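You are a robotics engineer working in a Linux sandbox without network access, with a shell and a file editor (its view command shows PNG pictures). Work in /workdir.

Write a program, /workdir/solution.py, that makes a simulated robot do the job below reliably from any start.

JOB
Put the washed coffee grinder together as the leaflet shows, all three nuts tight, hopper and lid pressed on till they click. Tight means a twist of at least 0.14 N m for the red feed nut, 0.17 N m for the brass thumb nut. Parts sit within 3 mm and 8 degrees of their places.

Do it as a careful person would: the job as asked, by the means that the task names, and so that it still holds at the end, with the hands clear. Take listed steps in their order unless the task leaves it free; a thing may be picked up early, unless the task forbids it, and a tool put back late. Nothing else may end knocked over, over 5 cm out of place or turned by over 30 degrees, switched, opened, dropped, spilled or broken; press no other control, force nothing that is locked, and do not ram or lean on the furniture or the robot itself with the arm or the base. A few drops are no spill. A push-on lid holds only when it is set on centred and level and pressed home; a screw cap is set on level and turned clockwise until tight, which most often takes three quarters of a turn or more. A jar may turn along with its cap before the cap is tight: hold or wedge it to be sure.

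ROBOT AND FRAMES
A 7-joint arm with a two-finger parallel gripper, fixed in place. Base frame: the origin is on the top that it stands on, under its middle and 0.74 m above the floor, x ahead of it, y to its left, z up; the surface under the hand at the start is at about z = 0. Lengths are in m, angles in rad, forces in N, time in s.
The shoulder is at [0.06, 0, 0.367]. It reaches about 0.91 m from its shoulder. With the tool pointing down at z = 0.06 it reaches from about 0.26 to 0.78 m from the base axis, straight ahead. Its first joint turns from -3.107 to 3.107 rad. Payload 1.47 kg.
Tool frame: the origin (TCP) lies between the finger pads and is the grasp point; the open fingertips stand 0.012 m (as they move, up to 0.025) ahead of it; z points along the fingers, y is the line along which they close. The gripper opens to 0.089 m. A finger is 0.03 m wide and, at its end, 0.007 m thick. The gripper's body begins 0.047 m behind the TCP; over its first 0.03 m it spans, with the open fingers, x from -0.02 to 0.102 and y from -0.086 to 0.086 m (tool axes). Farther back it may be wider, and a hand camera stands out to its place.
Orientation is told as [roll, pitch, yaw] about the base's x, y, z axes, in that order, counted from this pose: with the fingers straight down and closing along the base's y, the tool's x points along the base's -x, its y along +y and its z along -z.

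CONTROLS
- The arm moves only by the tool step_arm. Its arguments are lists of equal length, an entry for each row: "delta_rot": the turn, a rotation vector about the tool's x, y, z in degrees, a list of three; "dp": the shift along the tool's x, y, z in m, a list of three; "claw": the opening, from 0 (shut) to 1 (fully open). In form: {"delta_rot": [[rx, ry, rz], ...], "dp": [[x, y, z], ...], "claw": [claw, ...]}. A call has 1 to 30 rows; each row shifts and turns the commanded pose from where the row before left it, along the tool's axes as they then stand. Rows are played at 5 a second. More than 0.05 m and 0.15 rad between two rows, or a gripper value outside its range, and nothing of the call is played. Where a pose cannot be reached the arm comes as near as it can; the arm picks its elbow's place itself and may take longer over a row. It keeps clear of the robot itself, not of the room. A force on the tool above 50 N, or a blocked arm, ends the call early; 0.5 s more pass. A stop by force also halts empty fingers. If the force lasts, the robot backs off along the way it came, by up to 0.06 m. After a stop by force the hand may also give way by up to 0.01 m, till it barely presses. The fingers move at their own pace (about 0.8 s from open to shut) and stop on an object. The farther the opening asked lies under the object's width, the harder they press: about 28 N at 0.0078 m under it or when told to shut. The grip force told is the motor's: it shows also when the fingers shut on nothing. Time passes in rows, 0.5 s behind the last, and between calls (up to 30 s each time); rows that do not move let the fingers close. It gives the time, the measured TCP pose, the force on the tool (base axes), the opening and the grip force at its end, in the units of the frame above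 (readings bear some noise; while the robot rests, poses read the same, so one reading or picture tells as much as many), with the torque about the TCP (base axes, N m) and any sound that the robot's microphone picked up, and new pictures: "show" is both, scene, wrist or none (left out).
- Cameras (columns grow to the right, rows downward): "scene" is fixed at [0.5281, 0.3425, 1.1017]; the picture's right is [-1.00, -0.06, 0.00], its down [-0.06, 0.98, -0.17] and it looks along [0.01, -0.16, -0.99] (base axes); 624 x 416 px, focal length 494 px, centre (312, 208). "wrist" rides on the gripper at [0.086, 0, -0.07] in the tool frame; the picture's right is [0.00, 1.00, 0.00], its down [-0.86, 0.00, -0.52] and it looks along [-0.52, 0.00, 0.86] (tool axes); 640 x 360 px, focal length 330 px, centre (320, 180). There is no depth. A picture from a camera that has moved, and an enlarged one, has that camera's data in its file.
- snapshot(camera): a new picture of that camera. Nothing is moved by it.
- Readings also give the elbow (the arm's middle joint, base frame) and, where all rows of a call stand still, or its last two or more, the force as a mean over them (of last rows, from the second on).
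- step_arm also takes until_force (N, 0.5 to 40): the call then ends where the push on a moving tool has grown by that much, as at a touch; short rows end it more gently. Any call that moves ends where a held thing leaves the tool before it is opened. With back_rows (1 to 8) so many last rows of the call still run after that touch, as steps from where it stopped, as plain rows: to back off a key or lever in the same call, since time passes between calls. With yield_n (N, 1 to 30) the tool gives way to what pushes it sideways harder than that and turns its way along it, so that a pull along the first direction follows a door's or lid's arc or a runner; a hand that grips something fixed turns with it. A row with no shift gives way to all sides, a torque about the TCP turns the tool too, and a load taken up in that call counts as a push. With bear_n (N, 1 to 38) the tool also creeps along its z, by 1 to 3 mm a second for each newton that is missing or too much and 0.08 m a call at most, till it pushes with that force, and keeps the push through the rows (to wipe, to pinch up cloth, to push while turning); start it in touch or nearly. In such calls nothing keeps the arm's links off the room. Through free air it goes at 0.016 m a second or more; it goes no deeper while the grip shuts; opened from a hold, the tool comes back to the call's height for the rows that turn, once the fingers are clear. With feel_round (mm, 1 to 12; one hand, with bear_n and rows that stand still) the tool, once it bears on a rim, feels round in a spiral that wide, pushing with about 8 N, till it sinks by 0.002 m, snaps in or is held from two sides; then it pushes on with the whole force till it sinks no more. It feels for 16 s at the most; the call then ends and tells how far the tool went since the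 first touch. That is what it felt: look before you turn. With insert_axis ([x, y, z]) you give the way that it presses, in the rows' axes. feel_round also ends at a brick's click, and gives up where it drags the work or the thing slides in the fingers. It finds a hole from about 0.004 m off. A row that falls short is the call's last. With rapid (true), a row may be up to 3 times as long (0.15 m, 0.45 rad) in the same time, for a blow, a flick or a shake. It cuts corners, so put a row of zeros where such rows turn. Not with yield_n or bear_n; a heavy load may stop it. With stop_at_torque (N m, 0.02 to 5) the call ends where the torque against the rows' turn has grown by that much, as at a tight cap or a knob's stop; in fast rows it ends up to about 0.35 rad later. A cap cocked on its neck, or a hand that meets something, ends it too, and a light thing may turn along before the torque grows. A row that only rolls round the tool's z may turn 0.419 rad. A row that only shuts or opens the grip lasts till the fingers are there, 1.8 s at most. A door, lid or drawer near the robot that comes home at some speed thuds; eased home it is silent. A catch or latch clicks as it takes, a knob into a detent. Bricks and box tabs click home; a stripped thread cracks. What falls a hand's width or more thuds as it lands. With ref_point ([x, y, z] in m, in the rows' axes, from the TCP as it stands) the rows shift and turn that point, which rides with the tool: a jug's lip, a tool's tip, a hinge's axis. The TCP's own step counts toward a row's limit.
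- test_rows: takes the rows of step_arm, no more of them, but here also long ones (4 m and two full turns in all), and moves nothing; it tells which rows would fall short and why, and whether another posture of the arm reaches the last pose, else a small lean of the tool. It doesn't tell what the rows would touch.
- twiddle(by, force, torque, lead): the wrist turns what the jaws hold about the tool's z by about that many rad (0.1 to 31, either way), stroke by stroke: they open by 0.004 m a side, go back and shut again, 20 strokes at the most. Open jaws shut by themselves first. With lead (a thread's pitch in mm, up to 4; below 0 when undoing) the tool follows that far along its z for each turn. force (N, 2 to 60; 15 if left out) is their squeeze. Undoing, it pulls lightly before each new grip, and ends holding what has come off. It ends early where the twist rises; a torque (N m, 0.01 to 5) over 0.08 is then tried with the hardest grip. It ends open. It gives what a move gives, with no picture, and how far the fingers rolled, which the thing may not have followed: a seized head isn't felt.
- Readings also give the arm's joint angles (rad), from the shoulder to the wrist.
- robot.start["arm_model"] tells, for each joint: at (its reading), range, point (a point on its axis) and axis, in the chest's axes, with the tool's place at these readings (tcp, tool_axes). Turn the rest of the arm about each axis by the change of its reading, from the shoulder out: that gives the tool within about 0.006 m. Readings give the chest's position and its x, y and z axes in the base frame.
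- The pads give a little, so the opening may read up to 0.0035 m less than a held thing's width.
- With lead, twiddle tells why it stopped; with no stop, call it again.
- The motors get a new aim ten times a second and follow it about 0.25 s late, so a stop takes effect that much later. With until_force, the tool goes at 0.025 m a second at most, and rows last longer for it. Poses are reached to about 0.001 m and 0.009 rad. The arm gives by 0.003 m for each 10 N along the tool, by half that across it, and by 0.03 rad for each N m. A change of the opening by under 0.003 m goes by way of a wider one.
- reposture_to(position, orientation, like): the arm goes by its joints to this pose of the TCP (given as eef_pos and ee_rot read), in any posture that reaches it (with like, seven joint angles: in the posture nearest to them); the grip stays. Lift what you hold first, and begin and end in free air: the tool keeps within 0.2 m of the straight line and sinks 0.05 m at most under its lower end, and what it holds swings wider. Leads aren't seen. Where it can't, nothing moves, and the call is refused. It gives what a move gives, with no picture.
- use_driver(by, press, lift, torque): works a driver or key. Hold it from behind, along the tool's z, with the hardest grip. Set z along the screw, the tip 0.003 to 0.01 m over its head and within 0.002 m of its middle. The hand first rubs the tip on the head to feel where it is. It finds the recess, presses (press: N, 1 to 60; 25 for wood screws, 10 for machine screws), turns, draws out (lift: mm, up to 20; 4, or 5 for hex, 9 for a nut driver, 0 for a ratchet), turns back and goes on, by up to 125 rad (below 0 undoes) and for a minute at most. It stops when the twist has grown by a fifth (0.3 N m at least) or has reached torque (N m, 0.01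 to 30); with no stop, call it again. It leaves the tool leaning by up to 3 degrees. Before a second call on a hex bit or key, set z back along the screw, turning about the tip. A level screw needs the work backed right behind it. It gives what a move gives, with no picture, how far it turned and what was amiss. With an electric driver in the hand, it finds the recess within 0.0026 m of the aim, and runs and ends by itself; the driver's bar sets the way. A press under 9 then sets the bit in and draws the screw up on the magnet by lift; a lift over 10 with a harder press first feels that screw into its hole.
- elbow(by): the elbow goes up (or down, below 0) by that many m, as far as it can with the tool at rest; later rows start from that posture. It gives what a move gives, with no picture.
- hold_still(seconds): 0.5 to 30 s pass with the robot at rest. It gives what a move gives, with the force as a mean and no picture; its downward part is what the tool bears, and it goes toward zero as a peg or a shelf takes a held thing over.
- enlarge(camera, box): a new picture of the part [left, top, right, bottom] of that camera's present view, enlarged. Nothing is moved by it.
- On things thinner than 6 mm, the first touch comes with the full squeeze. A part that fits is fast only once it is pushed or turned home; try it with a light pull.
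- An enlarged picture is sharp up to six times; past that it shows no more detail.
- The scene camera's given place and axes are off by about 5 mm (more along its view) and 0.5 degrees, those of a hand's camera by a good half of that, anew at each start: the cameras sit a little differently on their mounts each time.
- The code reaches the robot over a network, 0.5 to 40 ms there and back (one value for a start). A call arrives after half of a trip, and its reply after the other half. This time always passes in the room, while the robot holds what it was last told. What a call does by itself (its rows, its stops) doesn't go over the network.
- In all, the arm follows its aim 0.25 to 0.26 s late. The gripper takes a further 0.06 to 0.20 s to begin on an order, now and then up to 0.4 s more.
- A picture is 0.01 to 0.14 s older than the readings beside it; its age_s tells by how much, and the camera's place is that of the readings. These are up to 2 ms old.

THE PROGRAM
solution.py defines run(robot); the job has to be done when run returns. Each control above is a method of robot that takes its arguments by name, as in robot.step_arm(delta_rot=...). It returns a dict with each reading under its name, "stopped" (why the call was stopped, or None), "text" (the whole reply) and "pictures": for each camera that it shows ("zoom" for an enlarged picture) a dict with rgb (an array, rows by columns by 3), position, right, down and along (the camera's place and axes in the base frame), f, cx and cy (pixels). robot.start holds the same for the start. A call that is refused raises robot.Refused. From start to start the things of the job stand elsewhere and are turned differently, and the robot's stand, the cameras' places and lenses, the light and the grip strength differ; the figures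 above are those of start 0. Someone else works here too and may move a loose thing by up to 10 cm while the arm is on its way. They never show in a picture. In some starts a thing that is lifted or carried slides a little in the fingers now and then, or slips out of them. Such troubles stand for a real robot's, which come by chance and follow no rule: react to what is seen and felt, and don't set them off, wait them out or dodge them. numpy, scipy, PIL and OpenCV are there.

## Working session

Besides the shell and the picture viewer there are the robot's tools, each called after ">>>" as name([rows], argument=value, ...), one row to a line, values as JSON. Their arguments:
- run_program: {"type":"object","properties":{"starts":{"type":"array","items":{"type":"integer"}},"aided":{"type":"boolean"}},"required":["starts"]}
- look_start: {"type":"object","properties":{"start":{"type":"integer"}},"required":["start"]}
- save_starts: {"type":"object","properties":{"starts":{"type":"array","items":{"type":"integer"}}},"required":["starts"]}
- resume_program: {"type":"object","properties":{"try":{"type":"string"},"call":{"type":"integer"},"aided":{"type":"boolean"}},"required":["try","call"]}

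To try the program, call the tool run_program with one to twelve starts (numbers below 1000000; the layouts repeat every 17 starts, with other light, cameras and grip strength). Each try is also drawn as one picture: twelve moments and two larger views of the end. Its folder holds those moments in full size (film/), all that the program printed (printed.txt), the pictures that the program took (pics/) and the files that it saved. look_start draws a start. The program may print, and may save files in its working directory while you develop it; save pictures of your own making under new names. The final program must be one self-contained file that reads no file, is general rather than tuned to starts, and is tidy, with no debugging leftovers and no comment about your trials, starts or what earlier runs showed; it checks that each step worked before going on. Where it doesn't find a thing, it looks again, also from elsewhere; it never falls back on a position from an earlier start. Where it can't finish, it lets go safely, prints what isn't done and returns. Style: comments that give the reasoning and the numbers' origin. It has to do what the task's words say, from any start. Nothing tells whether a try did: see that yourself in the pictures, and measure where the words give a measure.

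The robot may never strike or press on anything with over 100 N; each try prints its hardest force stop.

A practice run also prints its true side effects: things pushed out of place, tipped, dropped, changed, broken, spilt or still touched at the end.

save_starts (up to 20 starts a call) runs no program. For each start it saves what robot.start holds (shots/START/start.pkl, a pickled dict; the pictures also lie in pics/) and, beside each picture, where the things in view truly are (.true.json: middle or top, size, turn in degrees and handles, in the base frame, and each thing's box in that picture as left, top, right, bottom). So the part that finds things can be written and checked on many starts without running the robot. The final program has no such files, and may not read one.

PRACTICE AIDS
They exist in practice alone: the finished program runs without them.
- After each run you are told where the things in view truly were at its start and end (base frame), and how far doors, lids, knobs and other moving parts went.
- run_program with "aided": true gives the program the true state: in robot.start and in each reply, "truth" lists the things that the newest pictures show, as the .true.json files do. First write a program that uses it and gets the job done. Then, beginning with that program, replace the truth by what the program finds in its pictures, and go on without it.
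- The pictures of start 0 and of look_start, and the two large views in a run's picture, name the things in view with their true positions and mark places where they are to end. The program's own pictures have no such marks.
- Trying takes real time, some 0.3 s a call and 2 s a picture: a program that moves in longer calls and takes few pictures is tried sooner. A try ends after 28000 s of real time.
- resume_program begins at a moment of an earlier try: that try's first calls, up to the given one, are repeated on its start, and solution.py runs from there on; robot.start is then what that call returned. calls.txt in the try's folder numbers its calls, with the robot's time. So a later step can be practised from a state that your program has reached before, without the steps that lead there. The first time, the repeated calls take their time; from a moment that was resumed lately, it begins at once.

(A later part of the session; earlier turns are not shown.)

```bash
cd /workdir; cat src/i_job.py
```

```text
# -------------------------------------------------------------- workplace

HIGH = 0.37  # a TCP height that clears the leaflet with any part in hand
PLAIN = 0.65  # the leaflet scores less only where little of it shows
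SURE = 0.55  # share of edges found: 0.7 or more if a part is there, under 0.4 if not
# The hand camera's mount is told to about 3 mm across its view, 7 along it and 6 mrad.
MOUNT_GIVE = np.array([3 * MM, 3 * MM, 7 * MM, 0.006, 0.006, 0.006])


class Thing:
    """A part at a pose. One that is in doubt may lie quite another way."""

    def __init__(self, kind, T, grip=None, doubt=False):
        self.kind, self.pose, self.grip, self.doubt = kind, T, grip, doubt
        self.measured = False  # from close by

    def points(self):
        return apply(self.pose, self.kind.shape.points)

    def on_table(self):
        """Whether it stands upright on the table."""
        return stands(self.pose) and self.pose[2, 3] < 0.01

    def balls(self):
        return np.pad(self.points()[::3], [(0, 0), (0, 1)])


def best_fit(shape, guesses, pictures, give, **options):
    """The pose and the share of found edges for the guess that fits best."""
    return max((fit(shape, T, pictures, give, **options)[:2] for T in guesses),
               key=lambda result: result[1])


class Workplace:
    """Knows what stands where, and moves the hand among it."""

    def __init__(self, robot):
        self.arm = Arm(robot)
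        self.eyes = Eyes(robot, self.arm)
        self.leaflet = self.base = None
        self.leaflet_score = 0.5  # the least that counts as a find
        self.loose, self.fitted = [], []  # the poses of fitted parts are on the base
        self.held = None  # its pose is in the tool frame
        self.lost = {}  # for a kind of which a part went astray: where that was
        self.table = np.zeros((0, 3))  # the corners of as much of it as has been seen
        self.lengthwise = 0.0  # the heading of its longest side

    # ---- moving

    def grinder(self):
        if self.base is None:
            return []
        return [(BASE, self.base)] + [(t.kind.shape, self.base @ t.pose) for t in self.fitted]

    def standing(self, *but):
        things = [(t.kind.shape, t.pose) for t in self.loose if t not in but]
        return things + self.grinder() + [(LEAFLET, self.leaflet)] * (self.leaflet is not None)

    def walls(self):
        """The table stands against a wall, behind the leaflet. Till that has
        been found, there may be one on either long side."""
        if self.leaflet is None:
            yaws, inside = self.lengthwise + np.array([0, HALF]), self.table
        else:
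            yaws = [yaw_of(self.leaflet) + wrap(self.lengthwise - yaw_of(self.leaflet), QUARTER)]
            inside = np.vstack([self.table, apply(self.leaflet, LEAFLET.points)])
        backs = [(W, apply(inv(W), inside)[:, 1].max()) for W in (flat(0, 0, yaw) for yaw in yaws)]
        # The robot's stand takes up 0.2 m in any case.
        return [Block(W, (-3, max(back, 0.2), -1), (3, 3, 2)) for W, back in backs]

    def ground(self):
        """Points 20 mm apart that lie 70 mm or more inside the table."""
        outline = self.table[:, :2].astype(np.float32)
        xs, ys = (np.arange(lo, hi, 0.02) for lo, hi in zip(outline.min(0), outline.max(0)))
        return np.array([(x, y, 0) for x in xs for y in ys
                         if cv2.pointPolygonTest(outline, (float(x), float(y)), True) > 0.07])

    def obstacles(self, *but):
        return self.walls() + [b for shape, T in self.standing(*but) for b in blocks_of(shape, T)]

    def blocks(self, *but):
        return STAND + self.obstacles(*but)

    def arm_room(self, postures):
        """The least gap between the arm's links and the room."""
        balls = np.vstack([self.arm.chain.balls(q) for q in postures])
        return min((block.distance(balls[:, :3]) - balls[:, 3]).min()
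                   for block in self.obstacles() + [TABLE] if block.top > 0.05 or block is TABLE)

    def reaches(self, path, spare=1.0):
        """Whether the arm can follow the poses, with its links 20 mm clear and
        its elbow 0.1 rad short of its end. The way to a pose that has been
        chosen so makes do with less to spare."""
        chain = self.arm.chain
        postures = chain.follow(path, chain.posture(path[0]), swings=False)
        return (len(postures) == len(path)
                and max(q[3] for q in postures) < chain.range[3, 1] - 0.1 * spare
                and max(abs(stance(T)[3]) for T in path) < MAX_TWIST + 0.3
                and self.arm_room(postures) > 0.02 * spare)

    def route(self, goal):
        """Up, round and down, no higher than it takes to pass 20 mm clear.
        Close to the shoulder the arm cannot lift straight, so up may be outward too."""
        start, near = self.arm.aim, self.obstacles()
        balls = hand_balls(max(self.arm.width, self.arm.opening * (self.held is None)))
        if self.held:
            balls = np.vstack([balls, self.held.balls()])
        blocks = near + [CLUTTER]
        if self.base is not None:
            # The base may have been moved by 0.1 m too; its studs are cleared by 8 mm.
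            blocks.append(Block(self.base, (-0.17, -0.11, 0), (0.17, 0.11, BASE.height - 0.012)))
        # Closer than 10 mm to the stand only where the way begins or ends as close.
        least = min(clearance([start, goal], balls, STAND) - 2 * MM, 0.01)
        lowest = HIGH if self.leaflet is None else min(start[2, 3], goal[2, 3])
        heights = np.r_[np.arange(lowest, HIGH, 0.015), HIGH]
        for outward, z in itertools.product((0, 0.03, 0.07), heights):
            up, over = (at_height(T, max(z, T[2, 3])) for T in (start, goal))
            up = from_stance(stance(up) + [0, outward, 0, 0, 0, 0])
            rise, across = straight(start, up, 0.02 if outward else ROW_SHIFT), arc(up, over)
            if (clearance([up] + across, balls, blocks) > 0.02
                    and clearance(across, balls, STAND) > least
                    and (not outward or clearance(rise, balls, near) > 8 * MM)):
                # Rows that stand still keep the lagging arm from cutting corners.
                path = rise + [up] + across + [over] + straight(over, goal)
                if self.reaches(path, spare=0.4):
                    return path
        return None

    def can_go(self, goal, *then):
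        route = self.route(goal)
        return route is not None and self.arm.can_play(route + list(then))

    def mind_elbow(self, path):
        """The robot shares each turn between its first and third joints, so the
        elbow drifts aside. It is set back where the drift would pass 0.5 rad, or
        swung to where it stays 40 mm clear. Returns how many rows that will do for."""
        arm, chain = self.arm, self.arm.chain

        def cost(q):
            postures = chain.follow(path, q, swings=True)
            if not postures:
                return 1.0
            drift = abs(postures[-1][2]) + 1 - len(postures) / len(path)
            return max(0.04 - self.arm_room(postures), 0) + 0.02 * drift

        as_it_is = cost(arm.joints) - 0.01
        if as_it_is > 0:
            least, swing = min((cost(chain.posture(arm.aim, swing)) + 0.005 * abs(swing), swing)
                               for swing in np.arange(-0.75, 0.8, 0.25))
            if least < as_it_is + 0.005:
                arm.swing_elbow(swing)
        return max(len(chain.follow(path, arm.joints, swings=True)), 1)

    def go(self, goal, then=None):
        """Takes the hand to the goal, and readies the elbow for a move on from there."""
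        arm, near = self.arm, close(self.arm.aim, goal, 0.012, 0.1)
        path = straight(arm.aim, goal) if near else self.route(goal)
        if path is None:
            raise Trouble("there is no clear way for the hand")
        while path:
            rows = len(path) if near else self.mind_elbow(path)
            if not arm.play(straight(arm.aim, path[0]) + path[1:rows]):
                raise Trouble("the hand did not get there: %s" % (arm.stopped or "it fell short"))
            path = path[rows:]
        if then is not None:
            self.mind_elbow(straight(goal, then, 0.02))
        if not close(arm.aim, arm.tool, 1.5 * MM, 0.012):
            arm.aim = arm.tool  # touches shift the robot's own aim a little; follow it

    def unfold(self):
        """Brings the arm into its elbow-up posture, high over the table."""
        arm = self.arm
        arm.move(at_height(arm.aim, max(HIGH, arm.aim[2, 3])))
        goal = from_stance([stance(arm.aim)[0], 0.31, HIGH, 0, 0, 0])
        arm.reposture(goal, arm.chain.posture(goal))

    def view_pose(self, target, distance, twist, lean):
        """A tool pose from which the hand camera looks at the target, or None."""
        T = hand(target, stance(pose(target, HAND_DOWN))[0] + twist, lean)
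        camera = T @ self.eyes.mount
        T = shifted(T, target - camera[:3, 3] - distance * camera[:3, 2])
        if self.reaches([T]) and clearance([T], hand_balls(FULL_WIDTH), self.blocks()) > 0.022:
            return T
        return None

    def viewpoints(self, target, distance):
        """Takes the hand camera to one side of the target after another, some 25
        degrees apart at least. The steepest view comes first."""
        taken = []
        for farther, lean, twist in itertools.product(
                (0, 0.08), (0.3, 0, 0.6, 0.9, -0.3, 1.2), (0, 1.5, -1.5, 0.8, -0.8, 2.2, -2.2)):
            goal = self.view_pose(target, distance + farther, twist, lean)
            if goal is None:
                continue
            along, eye = (goal @ self.eyes.mount)[:3, 2:].T
            hidden = any(shape.hides(apply(inv(T), [target]), apply(inv(T), eye))[0]
                         for shape, T in self.standing() if shape in (BASE, LEAFLET))
            if not hidden and all(along @ other < 0.9 for other in taken) and self.can_go(goal):
                taken.append(along)
                self.go(goal)
                yield

    def close_ups(self, target, radius, count=2):
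        """Pictures of all within that radius of the target, from different sides."""
        around = target + radius * np.vstack([np.eye(3), -np.eye(3)])
        sides = itertools.islice(self.viewpoints(target, 0.19 + radius / 2), count)
        return [self.eyes.hand_view(around) for _ in sides]

    def views(self, around):
        """Pictures of the table from both cameras, spreading out from that point.
        The arm hides another part of it from the scene camera each time."""
        left = [p for p in self.ground() if 0.25 < norm(p[:2] - SHOULDER[:2]) < 0.75]
        point, distance = around * [1, 1, 0] + 0.01 * UP, 0.3
        while point is not None:
            for _ in itertools.islice(self.viewpoints(point, distance), 2 if distance < 0.4 else 1):
                yield self.eyes.hand_view()
                yield self.eyes.scene_view()
            point, distance = min(left, key=lambda p: norm((p - around)[:2]), default=None), 0.47
            left = [p for p in left if norm(p - point) > 0.2]

    # ---- looking

    def note_table(self, view):
        """Widens the table's outline by what a scene picture shows of it."""
        hull = cv2.convexHull(cv2.findNonZero(view.table.astype(np.uint8)))
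        corners = view.on_level(cv2.approxPolyDP(hull, 3, True)[:, 0].astype(float))
        if not len(self.table):
            # Sides along the picture's border are not the table's.
            sides = [b - a for a, b in zip(corners, np.roll(corners, 1, 0))
                     if view.source.shows(view.source.pixels((a + b) / 2), 15)]
            self.lengthwise = np.arctan2(*max(sides, key=norm)[1::-1])
        corners = np.vstack([self.table, corners])
        outermost = cv2.convexHull(corners[:, :2].astype(np.float32), returnPoints=False)
        self.table = corners[outermost[:, 0]]

    def take_in(self, picture, within=None, sought=None):
        """Notes what the picture shows of the things that stand on the table.
        New ones of the sought kind are left to the caller."""
        view = TopView(picture)
        if not picture.in_front:
            self.note_table(view)
        if self.leaflet_score < PLAIN:
            score, T = view.find_leaflet()
            if score > self.leaflet_score:
                self.leaflet_score, self.leaflet = score, T
        done = [t.kind for t in self.fitted + [self.held] if t]
        kinds = [k for k in STEPS if done.count(k) < len(k.seats)]
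        upright = [t for t in self.loose if t.on_table()]
        seen = []
        for score, kind, T in view.find(kinds + [GRINDER] * (self.base is None),
                                        self.standing(*upright), within):
            if kind is GRINDER:
                self.base = T if self.base is None else self.base
                continue
            others = sorted((t for t in upright if t.kind is kind and t not in seen),
                            key=lambda t: apart(t.pose, T))
            if others and apart(others[0].pose, T) < 0.02:
                thing = others[0]
                if thing.measured and apart(thing.pose, T) < 0.01:
                    T = thing.pose
            elif ([t.kind for t in self.loose] + done).count(kind) < len(kind.seats):
                if kind is sought:
                    continue
                thing = Thing(kind, T, doubt=kind in self.lost)
                self.loose.append(thing)
            elif others and score > 0.7 and apart(others[0].pose, T) < 0.13:
                thing = others[0]  # someone has moved it
            else:
                continue
            thing.pose = T
            seen.append(thing)
        return view

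    def survey(self):
        self.take_in(self.eyes.scene_view())
        views = self.views(self.arm.tool[:3, 3])
        parts = sum(len(kind.seats) for kind in STEPS)
        while self.base is None or self.leaflet_score < PLAIN or len(self.loose) < parts:
            picture = next(views, None)
            if picture is None:
                break  # parts are looked for again when their turn comes
            self.take_in(picture)
        if self.base is None or self.leaflet is None:
            raise Trouble("the base and the leaflet are not both to be seen")

    def find_base(self):
        """Finds the base in the hand camera's view, roughly, whatever is on it."""
        for _ in itertools.islice(self.viewpoints(self.base[:3, 3] + 0.15 * UP, 0.3), 4):
            picture = self.eyes.hand_view()
            view = TopView(picture)
            guesses = [view.try_kind(GRINDER, np.eye(4), u, v)[1] for u, v, radius in view.spots()
                       if radius > 35 and apart(pose(view.on_level((u, v))), self.base) < 0.22]
            T, share = max((self.fit_base([picture], T, 5 * MM) for T in guesses + [self.base]),
                           key=lambda result: result[1])
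            if share > 0.5:
                self.base = T
                return
        raise Trouble("the base is not to be seen near where it was")

    def calibrate(self):
        """Corrects the hand camera's mount, and with that the scene camera's place."""
        rough = self.base
        if not any(self.measure_mount() for _ in range(3)):
            raise Trouble("the views of the base do not agree")
        # All else that the scene camera showed is off by as much as the base was,
        # unless that is more than the camera's error and the base has been moved.
        error = (rough - self.base)[:3, 3] * (apart(rough, self.base) < 0.03)
        self.eyes.scene_error += error
        self.table -= error
        self.leaflet = shifted(self.leaflet, -error)
        for thing in self.loose:
            thing.pose = shifted(thing.pose, -error)

    def measure_mount(self):
        """Looks at the base from several sides. Only the camera's true mount makes
        these views agree, so they fix both that and the base. Tells whether they do."""
        self.eyes.mount, pictures = self.eyes.told, []
        self.find_base()
        for twist, lean in ((0, 0.35), (2.1, 0), (-2.1, 0)):
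            goals = (self.view_pose(apply(self.base, (0, 0, 0.09)), distance, twist, lean)
                     for distance in (0.2, 0.24, 0.28))
            goal = next((T for T in goals if T is not None and self.can_go(T)), None)
            if goal is not None:
                self.go(goal)
                pictures.append(self.eyes.hand_view(apply(self.base, np.vstack(BASE.lumps[1:]))))
        self.guess_mount(pictures)
        self.fit_mount(pictures, 2.5 * MM)
        # With the shaft where a held part will be, errors cancel just there.
        for twist in (-2.3, -0.8, 0.8, 2.3):
            goal = hand(apply(self.base, (0, 0, 0.165)), stance(self.base)[0] + twist)
            gap = clearance([goal], hand_balls(FULL_WIDTH), self.blocks())
            if gap > 0.01 and self.can_go(goal):
                self.go(goal)
                pictures.append(self.eyes.hand_view(
                    apply(self.base, np.vstack([BASE.lumps[1], BASE.lumps[4]]))))
                self.fit_mount(pictures, 2.5 * MM)
        return len(pictures) > 3 and self.fit_mount(pictures, 1.5 * MM) > SURE

    def correct_mount(self, change, pictures):
        self.eyes.mount = self.eyes.mount @ change
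        for picture in pictures:
            picture.camera = picture.tool @ self.eyes.mount

    def guess_mount(self, pictures):
        """A fit finds edges from 4 mm off only, so each picture is first searched
        alone. It shows the base shifted by as much as the mount is, the other way."""
        steps = np.arange(-12, 13, 4) * MM
        guesses = [shifted(self.base, (x, y, 0)) for x in steps for y in steps]
        rows = [np.c_[np.zeros((3, 2)), np.diag(MM / MOUNT_GIVE[:3]), np.zeros(3)]]
        for picture in pictures:
            T, _ = best_fit(BASE, guesses, [picture], [5 * MM] * 3 + [0, 0, 0.03], reach=4 * MM)
            rows.append(np.c_[np.eye(3, 2), -picture.camera[:3, :3], (T - self.base)[:3, 3]])
        rows = np.vstack(rows)
        x, y, *shift = np.linalg.lstsq(rows[:, :5], rows[:, 5], rcond=None)[0]
        self.base = shifted(self.base, (x, y, 0))
        self.correct_mount(pose(shift), pictures)

    def fit_mount(self, pictures, reach):
        self.base, share, change = fit(BASE, self.base, pictures, [3 * MM, 3 * MM, 0, 0, 0, 0.03],
                                       reach=reach, camera_give=MOUNT_GIVE)
        self.correct_mount(change, pictures)
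        return share

    def fit_base(self, pictures, guess, reach=3 * MM):
        """The base's pose and the share of its edges found, past all that is on it."""
        for picture in pictures if self.held else []:
            picture.in_front[2:] = [(self.held.kind.shape, picture.tool @ self.held.pose)]
        return fit(BASE, guess, pictures, [reach, reach, 0, 0, 0, 10 * reach], reach=reach,
                   blockers=[(t.kind.shape, guess @ t.pose) for t in self.fitted])[:2]

    def base_stayed(self):
        """Checks the base from where the hand is. With much of it hidden, that
        is good to 1.3 mm and 0.025 rad only."""
        T, share = self.fit_base([self.eyes.hand_view()], self.base)
        slack = np.interp(share, (0.6, 0.85), (2.0, 1.0))
        return share > 0.45 and close(T, self.base, slack * MM, slack * 0.016)

    def measure_base(self):
        """Measures the base anew from three sides, after a search if need be."""
        for search in (False, True):
            if search:
                self.find_base()
            pictures = self.close_ups(self.base[:3, 3] + 0.145 * UP, 0.08, 3)
            T, share = self.fit_base(pictures, self.base)
            if share > 0.5:
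                self.base = self.fit_base(pictures, T, 1.5 * MM)[0]
                return
        raise Trouble("the base cannot be measured")

    def examine(self, kind, T):
        """Finds out how a part lies that may have fallen, and notes it. Returns
        it, or None if close pictures from two sides do not show it."""
        shape, middle = kind.shape, apply(T, kind.shape.weight)
        pictures, guesses = self.close_ups(middle, shape.radius + 0.035), [T]
        for picture in pictures:
            view = TopView(picture)
            expected = view.pixels(middle)
            u, v = next((spot[:2] for spot in view.spots()
                         if norm(spot[:2] - expected) < 15 + shape.radius / MM / 2), expected)
            guesses += [view.try_kind(kind, rest, u, v)[1] for rest in kind.rests]
        # It may lean on something, or rest a little otherwise than reckoned.
        options = dict(give=[3 * MM, 3 * MM, MM, 0.04, 0.04, 0.15], blockers=self.standing(),
                       reach=2.5 * MM)
        T, share = best_fit(shape, guesses, pictures, **options)
        if share < 0.75:
            middle = pose(apply(T, shape.weight))
            guesses = [set_on(shape, middle @ pose(axes=rot([x, y, 0])) @ inv(middle) @ T, 0)
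                       for x, y in itertools.product((0, -0.15, 0.15, -0.3, 0.3), repeat=2)]
            T, share = best_fit(shape, [T] + guesses, pictures, **options)
        if share < SURE:
            return None
        if shape in REVERSIBLE and T[2, 2] < -0.5:
            T = T @ pose((0, 0, shape.height), HAND_DOWN)
        thing = Thing(kind, flat(*T[:2, 3], yaw_of(T)) if stands(T) and T[2, 3] < 0.01 else T)
        thing.measured = True
        self.loose.append(thing)
        return thing

    def look_for(self, kind):
        """Finds a part that is not where it was, however it lies."""
        tried = []
        for picture in self.views(self.lost.get(kind, self.arm.tool[:3, 3])):
            view = self.take_in(picture, sought=kind)
            for _, _, T in view.find([kind], self.standing(), fallen=True):
                if all(apart(T, other) > 0.015 for other in tried):
                    tried.append(T)
                    thing = self.examine(kind, T)
                    if thing is not None:
                        return thing
        raise Trouble("the %s is nowhere to be seen" % kind.name)
```

```bash
cd /workdir; cat src/j_build.py
```

```text
# ----------------------------------------------------------------- taking

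HOVER = 0.092  # lifts a part 20 mm over the tallest other one
SPARE, LOOSE = 12 * MM, 6 * MM  # how much wider than a part the fingers take it, and leave it
SQUEEZE = 12 * MM  # asked under its width: the full grip, and a loss shows in the opening
LEANS = np.arange(-7, 12) / 10  # beyond these the hand's casing or its camera meets the table


def grasp_on(thing, grip, way, lean):
    """The tool pose at which the fingers close on the part, and the part as it
    will then lie in them; None if they cannot hold it that way."""
    shape, T = thing.kind.shape, thing.pose
    closing = T[:3, :3] @ [np.sin(way), -np.cos(way), 0]
    if abs(closing[2]) > 0.55:
        return None
    R = hand((0, 0, 0), np.arctan2(closing[1], closing[0]) + QUARTER, lean)[:3, :3]
    # The fingers' lowest edge goes below the spot where the pads bear.
    spot = apply(T, (0, 0, grip.bears))
    floor = apply(T, shape.points)[:, 2].min()
    below = grip.bears - grip.tips if stands(T) else min(8 * MM, spot[2] - floor - 1.5 * MM)
    # Leaning, that edge is a corner, and the spot lies on the pad's diagonal.
    sine, cosine = abs(np.sin(lean)), np.cos(lean)
    inward = min(15 * MM, below / (sine + cosine)) if lean else 0
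    back = (below - inward * sine) / cosine
    on_pad = np.array([np.sign(lean) * (inward - 15 * MM), 0, tip_reach(grip.width) - back])
    grasp = pose(spot - R @ on_pad, R)
    # The pads square the part up as they close.
    square = pose(spot) @ pose(axes=rot(np.cross(closing, R[:, 1]))) @ pose(-spot)
    return grasp, Thing(thing.kind, inv(grasp) @ square @ T, grip)


def hover_over(grasp):
    """Where the hand comes from: along its fingers, but at most 30 degrees aslant."""
    aside = grasp[:3, 2] * [1, 1, 0]
    slant = min(np.arcsin(norm(aside)), 0.5)
    return shifted(grasp, HOVER * (UP - np.tan(slant) * aside / max(norm(aside), 1e-9)))


def in_the_way(held, grasp):
    """Whether some other bit of the part meets the hand as that comes down."""
    points, grip = apply(held.pose, held.kind.shape.points), held.grip
    body = hand_balls(grip.width)
    body = body[body[:, 3] > 12 * MM]
    for share in (0, 0.1, 0.25):
        x, y, z = (points - share * (inv(grasp) @ hover_over(grasp))[:3, 3]).T
        between = (np.abs(x) < 15.5 * MM) & (z < tip_reach(grip.width))
        # The links close in 45 mm behind the fingertips.
        if (between & ((np.abs(y) > grip.width / 2 + 1.5 * MM) | (z < -0.025))).any():
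            return True
    return (np.linalg.norm(points[:, None] - body[:, :3], axis=2) < body[:, 3]).any()


def room_for(grasp, held, blocks):
    """The least gap as the hand comes in, and as it goes out with the part."""
    way = straight(hover_over(grasp), grasp, 0.012)
    gap = clearance(way, hand_balls(held.grip.width + SPARE), blocks)
    if apart(way[0], grasp) < MM:
        return gap  # straight up, the part comes free of whatever it touches
    return min(gap, clearance(way[:-1], held.balls(), blocks) + 2 * MM)


def landings(held):
    """The leans of the hand at which it can set the part on the table, best
    first, as (the tilt in which the part comes to rest, its topple, lean)."""
    shape = held.kind.shape
    axis = held.pose[:3, 2]
    leans = wrap(np.arctan2(axis[0], -axis[2]) + np.arange(-90, 90) * WHOLE / 180)
    ups = np.c_[np.sin(leans), 0 * leans, -np.cos(leans)]
    lowest = (ups @ apply(held.pose, shape.points).T).min(1)
    height = ups @ apply(held.pose, shape.weight) - lowest
    # Let go, it turns about the closing line till its weight is lowest.
    rest = np.arange(180)
    for _ in range(90):
        beside = (rest[:, None] + [0, -1, 1, -2, 2]) % 180
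        rest = beside[np.arange(180), height[beside].argmin(1)]
    tilt = np.arccos(np.clip(ups @ axis, -1, 1))[rest]
    if held.kind.shape in REVERSIBLE:
        tilt = np.minimum(tilt, HALF - tilt)
    balls = hand_balls(held.grip.width + SPARE)
    room = (ups @ balls[:, :3].T - balls[:, 3] - 4 * MM * (balls[:, 3] > 0)).min(1) - lowest
    # Not within 10 degrees of toppling the other way.
    sure = (rest == np.roll(rest, 5)) & (rest == np.roll(rest, -5))
    return sorted((round(tilt[k], 1), abs(wrap(leans[k] - leans[rest[k]])), leans[k])
                  for k in np.flatnonzero(sure & (room > 0.5 * MM) & (np.abs(leans) < 1.25)))


class Handling(Workplace):
    """Takes parts up and sets them down."""

    def best_placing(self, held, seat, least=0.5 * MM):
        """Of the turns that the part may have on its seat, the one that leaves the
        hand the most room, as a pose on the base; None if none leaves the least."""
        kind, options = held.kind, []
        balls, blocks = hand_balls(held.grip.width + LOOSE), self.blocks()
        for turn in np.arange(0, WHOLE - 1e-6, kind.period or WHOLE / 24):
            place = seat @ flat(0, 0, turn)
            goal = self.base @ place @ inv(held.pose)
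            path = straight(goal, shifted(goal, UP * (kind.entry + 0.025)), 0.015) + [goal]
            gap, twist = clearance(path, balls, blocks), abs(stance(goal)[3])
            if gap > least and twist < MAX_TWIST:
                options.append((twist * MM - min(gap, 0.008), place, path[-2:]))
        options.sort(key=lambda option: option[0])
        return next((place for _, place, path in options if self.reaches(path)), None)

    def grasps(self, thing, seat, *gone):
        """Grasps that have room, as (tool pose, part in hand, prospect). First
        come those from which the part can go on its seat (prospect -1), then
        those that can set it down most nearly upright (prospect: its tilt then).
        Things named as gone are left out of the reckoning."""
        kind, blocks, ranked = thing.kind, self.blocks(thing, *gone), {}
        upright = stands(thing.pose)
        for (n, grip), lean in itertools.product(enumerate(kind.grips), LEANS):
            for way in grip.ways:
                found = grasp_on(thing, grip, way, lean)
                if found is None or abs(stance(found[0])[3]) > MAX_TWIST:
                    continue
                if upright:
                    tilt, cost = 0, n + abs(np.sin(way)) * (grip.ways is ASKEW)
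                else:
                    tilt, topple, _ = (landings(found[1]) + [(HALF, HALF, 0)])[0]
                    off_level = abs(thing.pose[2, :2] @ [np.sin(way), -np.cos(way)])
                    cost = 4 * topple + 8 * round(off_level, 1)
                cost = round(cost + abs(lean), 1)
                ranked.setdefault((tilt, cost), []).append(found)
                if upright and n == 0 and abs(lean) < 0.65:
                    ranked.setdefault((-1, cost), []).append(found)
        for (prospect, _), group in sorted(ranked.items()):
            options = []
            for grasp, held in group:
                balls = hand_balls(held.grip.width + SPARE)
                body = balls[balls[:, 3] > 0]
                gap = room_for(grasp, held, blocks)
                if gap > 3 * MM and (apply(grasp, body[:, :3])[:, 2] - body[:, 3]).min() > 4 * MM:
                    options.append((abs(stance(grasp)[3]) * MM - min(gap, 0.015), grasp, held))
            for _, grasp, held in sorted(options, key=lambda option: option[0]):
                way = straight(grasp, hover_over(grasp)) + [shifted(hover_over(grasp), 0.04 * UP)]
                if (self.reaches([grasp] + way) and not in_the_way(held, grasp)
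                        and (prospect >= 0 or self.best_placing(held, seat) is not None)):
                    yield grasp, held, prospect

    def best_grasp(self, thing, seat, *gone):
        for grasp, held, prospect in itertools.islice(self.grasps(thing, seat, *gone), 60):
            if self.can_go(hover_over(grasp), *straight(hover_over(grasp), grasp)):
                return grasp, held, prospect
        return None

    def measure(self, thing):
        """The standing part's pose from a close picture; tells whether it is there."""
        shape, period = thing.kind.shape, thing.kind.period
        pictures = [self.eyes.hand_view(thing.points())]
        give, others = [2 * MM, 2 * MM, 0, 0, 0, 0.15 * (period > 0)], self.standing(thing)
        # From afar, the chute looks much the same turned about.
        ways = [thing.pose] + [thing.pose @ flat(0, 0, HALF)] * (shape is CHUTE)
        for steps in (np.zeros(1), np.arange(-9, 10, 3) * MM):
            guesses = [shifted(T, (x, y, 0)) for T in ways for x in steps for y in steps]
            T, share = best_fit(shape, guesses, pictures, give, blockers=others, reach=2.5 * MM)
            if share > 0.8:
                break
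        # A square hole or a lug is too small to be sure of from afar.
        turns = np.arange(0, period, 0.2) if shape in (SWEEPER, CONE, RING_BURR) else [0]
        thing.pose, share = best_fit(shape, [T @ flat(0, 0, turn) for turn in turns], pictures,
                                     give, blockers=others, reach=MM)
        thing.measured = share > SURE
        return thing.measured

    def give_up_on(self, thing, why):
        """Forgets a part's pose, all but where to start looking."""
        self.loose.remove(thing)
        self.lost[thing.kind] = thing.pose[:3, 3]
        raise Trouble(why)

    def approach(self, thing, seat):
        """Brings the hand over the part and checks it there. Returns the grasp
        as best_grasp does, or None if there is no room for one."""
        kind = thing.kind
        for _ in range(5):
            found = self.best_grasp(thing, seat)
            if found is None:
                return None
            grasp, held, prospect = found
            self.arm.opening = held.grip.width + SPARE
            self.go(hover_over(grasp), then=grasp)
            if not thing.on_table():
                return found  # it has just been examined
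            before = thing.pose
            self.take_in(self.eyes.hand_view(), within=(before, 0.16))
            if apart(thing.pose, before) > 0.01:
                continue
            if not self.measure(thing):
                self.give_up_on(thing, "it is no longer where it was")
            # The same grasp again, on the part as it really stands.
            turn = wrap(yaw_of(thing.pose) - yaw_of(before), kind.period) if kind.period else 0
            follows = turn * (held.grip.ways is not ANY_WAY)
            grasp = pose(thing.pose[:3, 3]) @ flat(0, 0, follows) @ pose(-before[:3, 3]) @ grasp
            held.pose = inv(grasp) @ thing.pose
            if (room_for(grasp, held, self.blocks(thing)) > 2 * MM and abs(follows) < 0.15
                    and (prospect >= 0 or self.best_placing(held, seat) is not None)):
                return grasp, held, prospect
        raise Trouble("it keeps turning up elsewhere")

    def pick(self, thing, grasp, held):
        arm, hover = self.arm, hover_over(grasp)
        arm.move(hover)
        if not arm.move(shifted(grasp, 3 * MM * UP), step=5 * MM, until_force=6):
            arm.move(hover, step=0.02)
            self.give_up_on(thing, "the fingers met something on the way down")
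        arm.move(grasp)
        arm.settle(grasp)
        held.pose = shifted(held.pose, (inv(arm.tool) @ grasp)[:3, 3] * [1, 0, 1])
        arm.grip(held.grip.width - SQUEEZE)
        if not self.holds(held):
            arm.rest()  # the fingers may be late
        if not self.holds(held):
            arm.grip(held.grip.width + SPARE)
            arm.move(hover, step=0.02)
            self.give_up_on(thing, "the fingers did not close on it")
        self.loose.remove(thing)
        self.held = held
        if thing.on_table():
            # While it still stands there, its height is known: a picture does the rest.
            T, share = self.fit_in_hand(self.see_in_hand(), [np.eye(4)], 0.7 * MM, 0.1 * MM, 0.005)
            held.pose = T if share > SURE else held.pose
        arm.move(hover, step=0.02)
        self.feel_grip()

    def holds(self, held):
        # The pads give by up to 3.5 mm.
        return -5 * MM < self.arm.width - held.grip.width < 3 * MM

    def feel_grip(self):
        if not self.holds(self.held):
            raise Slipped("the fingers no longer hold it")

    def see_in_hand(self):
        picture = self.eyes.hand_view(apply(self.arm.tool, self.held.points()))
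        self.feel_grip()
        return picture

    def fit_in_hand(self, picture, slides, level, down, swing):
        """The held part's pose in the tool, and the share of its edges found.
        The slides to start from and the gives are about the middle of the pads:
        level along them, straight down, and turning between them."""
        held, tool = self.held, picture.tool
        upright = rot([0, -stance(tool)[5], 0])
        pads = tool @ pose((0, 0, tip_reach(held.grip.width) - 7 * MM), upright)
        guesses = [pads @ S @ inv(pads) @ tool @ held.pose for S in slides]
        give = [level, 0.3 * MM, down, 0.005, swing, 0.05 * (held.kind.period > 0)]
        T, _ = best_fit(held.kind.shape, guesses, [picture], give, frame=pads)
        T, share, _ = fit(held.kind.shape, T, [picture], give, pads, reach=MM)
        return inv(tool) @ T, share

    def look_in_hand(self):
        """Measures how the part lies in the fingers; tells whether that worked."""
        picture = self.see_in_hand()
        T, share = self.fit_in_hand(picture, [np.eye(4)], 0.5 * MM, 0.2 * MM, 0.005)
        if share < 0.65 or not close(T, self.held.pose, 0.6 * MM, 0.03):
            # It has slid or swung. The camera looks 31 degrees aslant and can hardly
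            # tell a slide down from one along the pads, but down is the likelier.
            slides = [pose((x * MM, 0, z * MM), rot([0, swing, 0])) for x, z, swing in
                      itertools.product((0, -3, 3), (2, 0, 4.5, 7), (0, -0.15, 0.15))]
            slid, more = self.fit_in_hand(picture, slides, MM, 2.5 * MM, 0.05)
            if more > share - 0.02:
                T, share = slid, more
        if share > 0.5:
            self.held.pose = T
        return share > 0.5

    def release(self, by):
        self.arm.grip(self.held.grip.width + by)
        thing, self.held = self.held, None
        return thing

    def landing_poses(self):
        """Tool poses that set the held part on a free spot, best first, each
        with the part as it then rests, if it does not topple."""
        held, blocks, ground = self.held, self.blocks(), self.ground()
        shape, balls = held.kind.shape, hand_balls(held.grip.width + SPARE)
        room = np.min([b.distance(ground + UP * min(0.066, b.frame[2, 3])) for b in blocks], 0)
        room -= shape.radius
        # Best is a roomy spot close by, at a radius where the hand can lean any way.
        radius = np.hypot(*(ground - SHOULDER)[:, :2].T)
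        cost = (0.15 * np.linalg.norm(ground - self.arm.tool[:3, 3], axis=1)
                - np.minimum(room, 0.07) + np.maximum(np.abs(radius - 0.46) - 0.16, 0))
        spots = []
        for k in np.argsort(cost):
            if room[k] > 0.015 and all(norm(ground[k] - other) > 0.05 for other in spots):
                spots.append(ground[k])
        options = landings(held)
        for _, topple, lean in options[:1] + options[2::3]:
            for spot, twist in itertools.product(spots[:20], (0, 0.8, -0.8, 1.5, -1.5, 2.2, -2.2)):
                T = hand((0, 0, 0), stance(pose(spot, HAND_DOWN))[0] + twist, lean) @ held.pose
                T = set_on(shape, shifted(T, spot - apply(T, shape.weight)), 0)
                goal = T @ inv(held.pose)
                way = [shifted(goal, z * UP) for z in np.linspace(0, HOVER, 4)]
                if clearance(way, balls, blocks) > 8 * MM and self.reaches(way):
                    yield goal, Thing(held.kind, T) if topple < 0.05 else None

    def set_down(self, seat):
        """Sets the held part down as nearly upright as the hand can, and so that
        the next grasp gets further with it."""
        arm = self.arm
        self.look_in_hand()
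        for n, (goal, thing) in enumerate(itertools.islice(self.landing_poses(), 80)):
            if thing is not None and n < 40:
                prospect = next(self.grasps(thing, seat), (0, 0, HALF))[2]
                if prospect > tilt_of(thing.pose) - 0.3:
                    continue
            if self.can_go(shifted(goal, HOVER * UP), goal):
                break
        else:
            raise Trouble("there is no free spot to set it on")
        self.go(shifted(goal, HOVER * UP), then=goal)
        self.feel_grip()
        self.put_down(goal[2, 3], steady=thing is not None)

    def put_down(self, z, steady):
        """Lowers the hand till the part touches, at about that height, and lets go."""
        arm = self.arm
        arm.lower(z - 4 * MM, force=4, step=4 * MM)
        T = arm.tool @ self.held.pose
        kind = self.release(SPARE).kind
        steady = steady and stands(T) and abs(T[2, 3]) < 5 * MM
        T = flat(*T[:2, 3], yaw_of(T)) if steady else T
        self.loose.append(Thing(kind, T, doubt=not steady))
        arm.move(shifted(arm.aim, HOVER * UP), step=0.02)

    def make_room(self, thing, seat):
        """Moves aside the neighbour that keeps the hand from the part."""
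        for other in sorted(self.loose, key=lambda t: apart(t.pose, thing.pose))[1:4]:
            if self.best_grasp(thing, seat, other) is not None:
                found = self.approach(other, other.kind.seats[0])
                if found is not None:
                    self.pick(other, *found[:2])
                    return self.set_down(other.kind.seats[0])
        raise Trouble("the hand cannot get at it")

    def fetch(self, kind, seat):
        """Ends with a part of that kind in a grip that will do for fitting it."""
        for _ in range(8):
            # Of two, the one nearer the base is best taken while the grinder is lower.
            thing = min((t for t in self.loose if t.kind is kind), default=None,
                        key=lambda t: apart(t.pose, self.base)) or self.look_for(kind)
            if thing.doubt:
                self.loose.remove(thing)
                self.lost[kind] = thing.pose[:3, 3]
                self.examine(kind, thing.pose)
                continue
            found = self.approach(thing, seat)
            if found is None:
                self.make_room(thing, seat)
                continue
            grasp, held, prospect = found
            self.pick(thing, grasp, held)
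            if prospect < 0:
                return
            self.set_down(seat)
        raise Trouble("no grip on it will do for fitting it")
```

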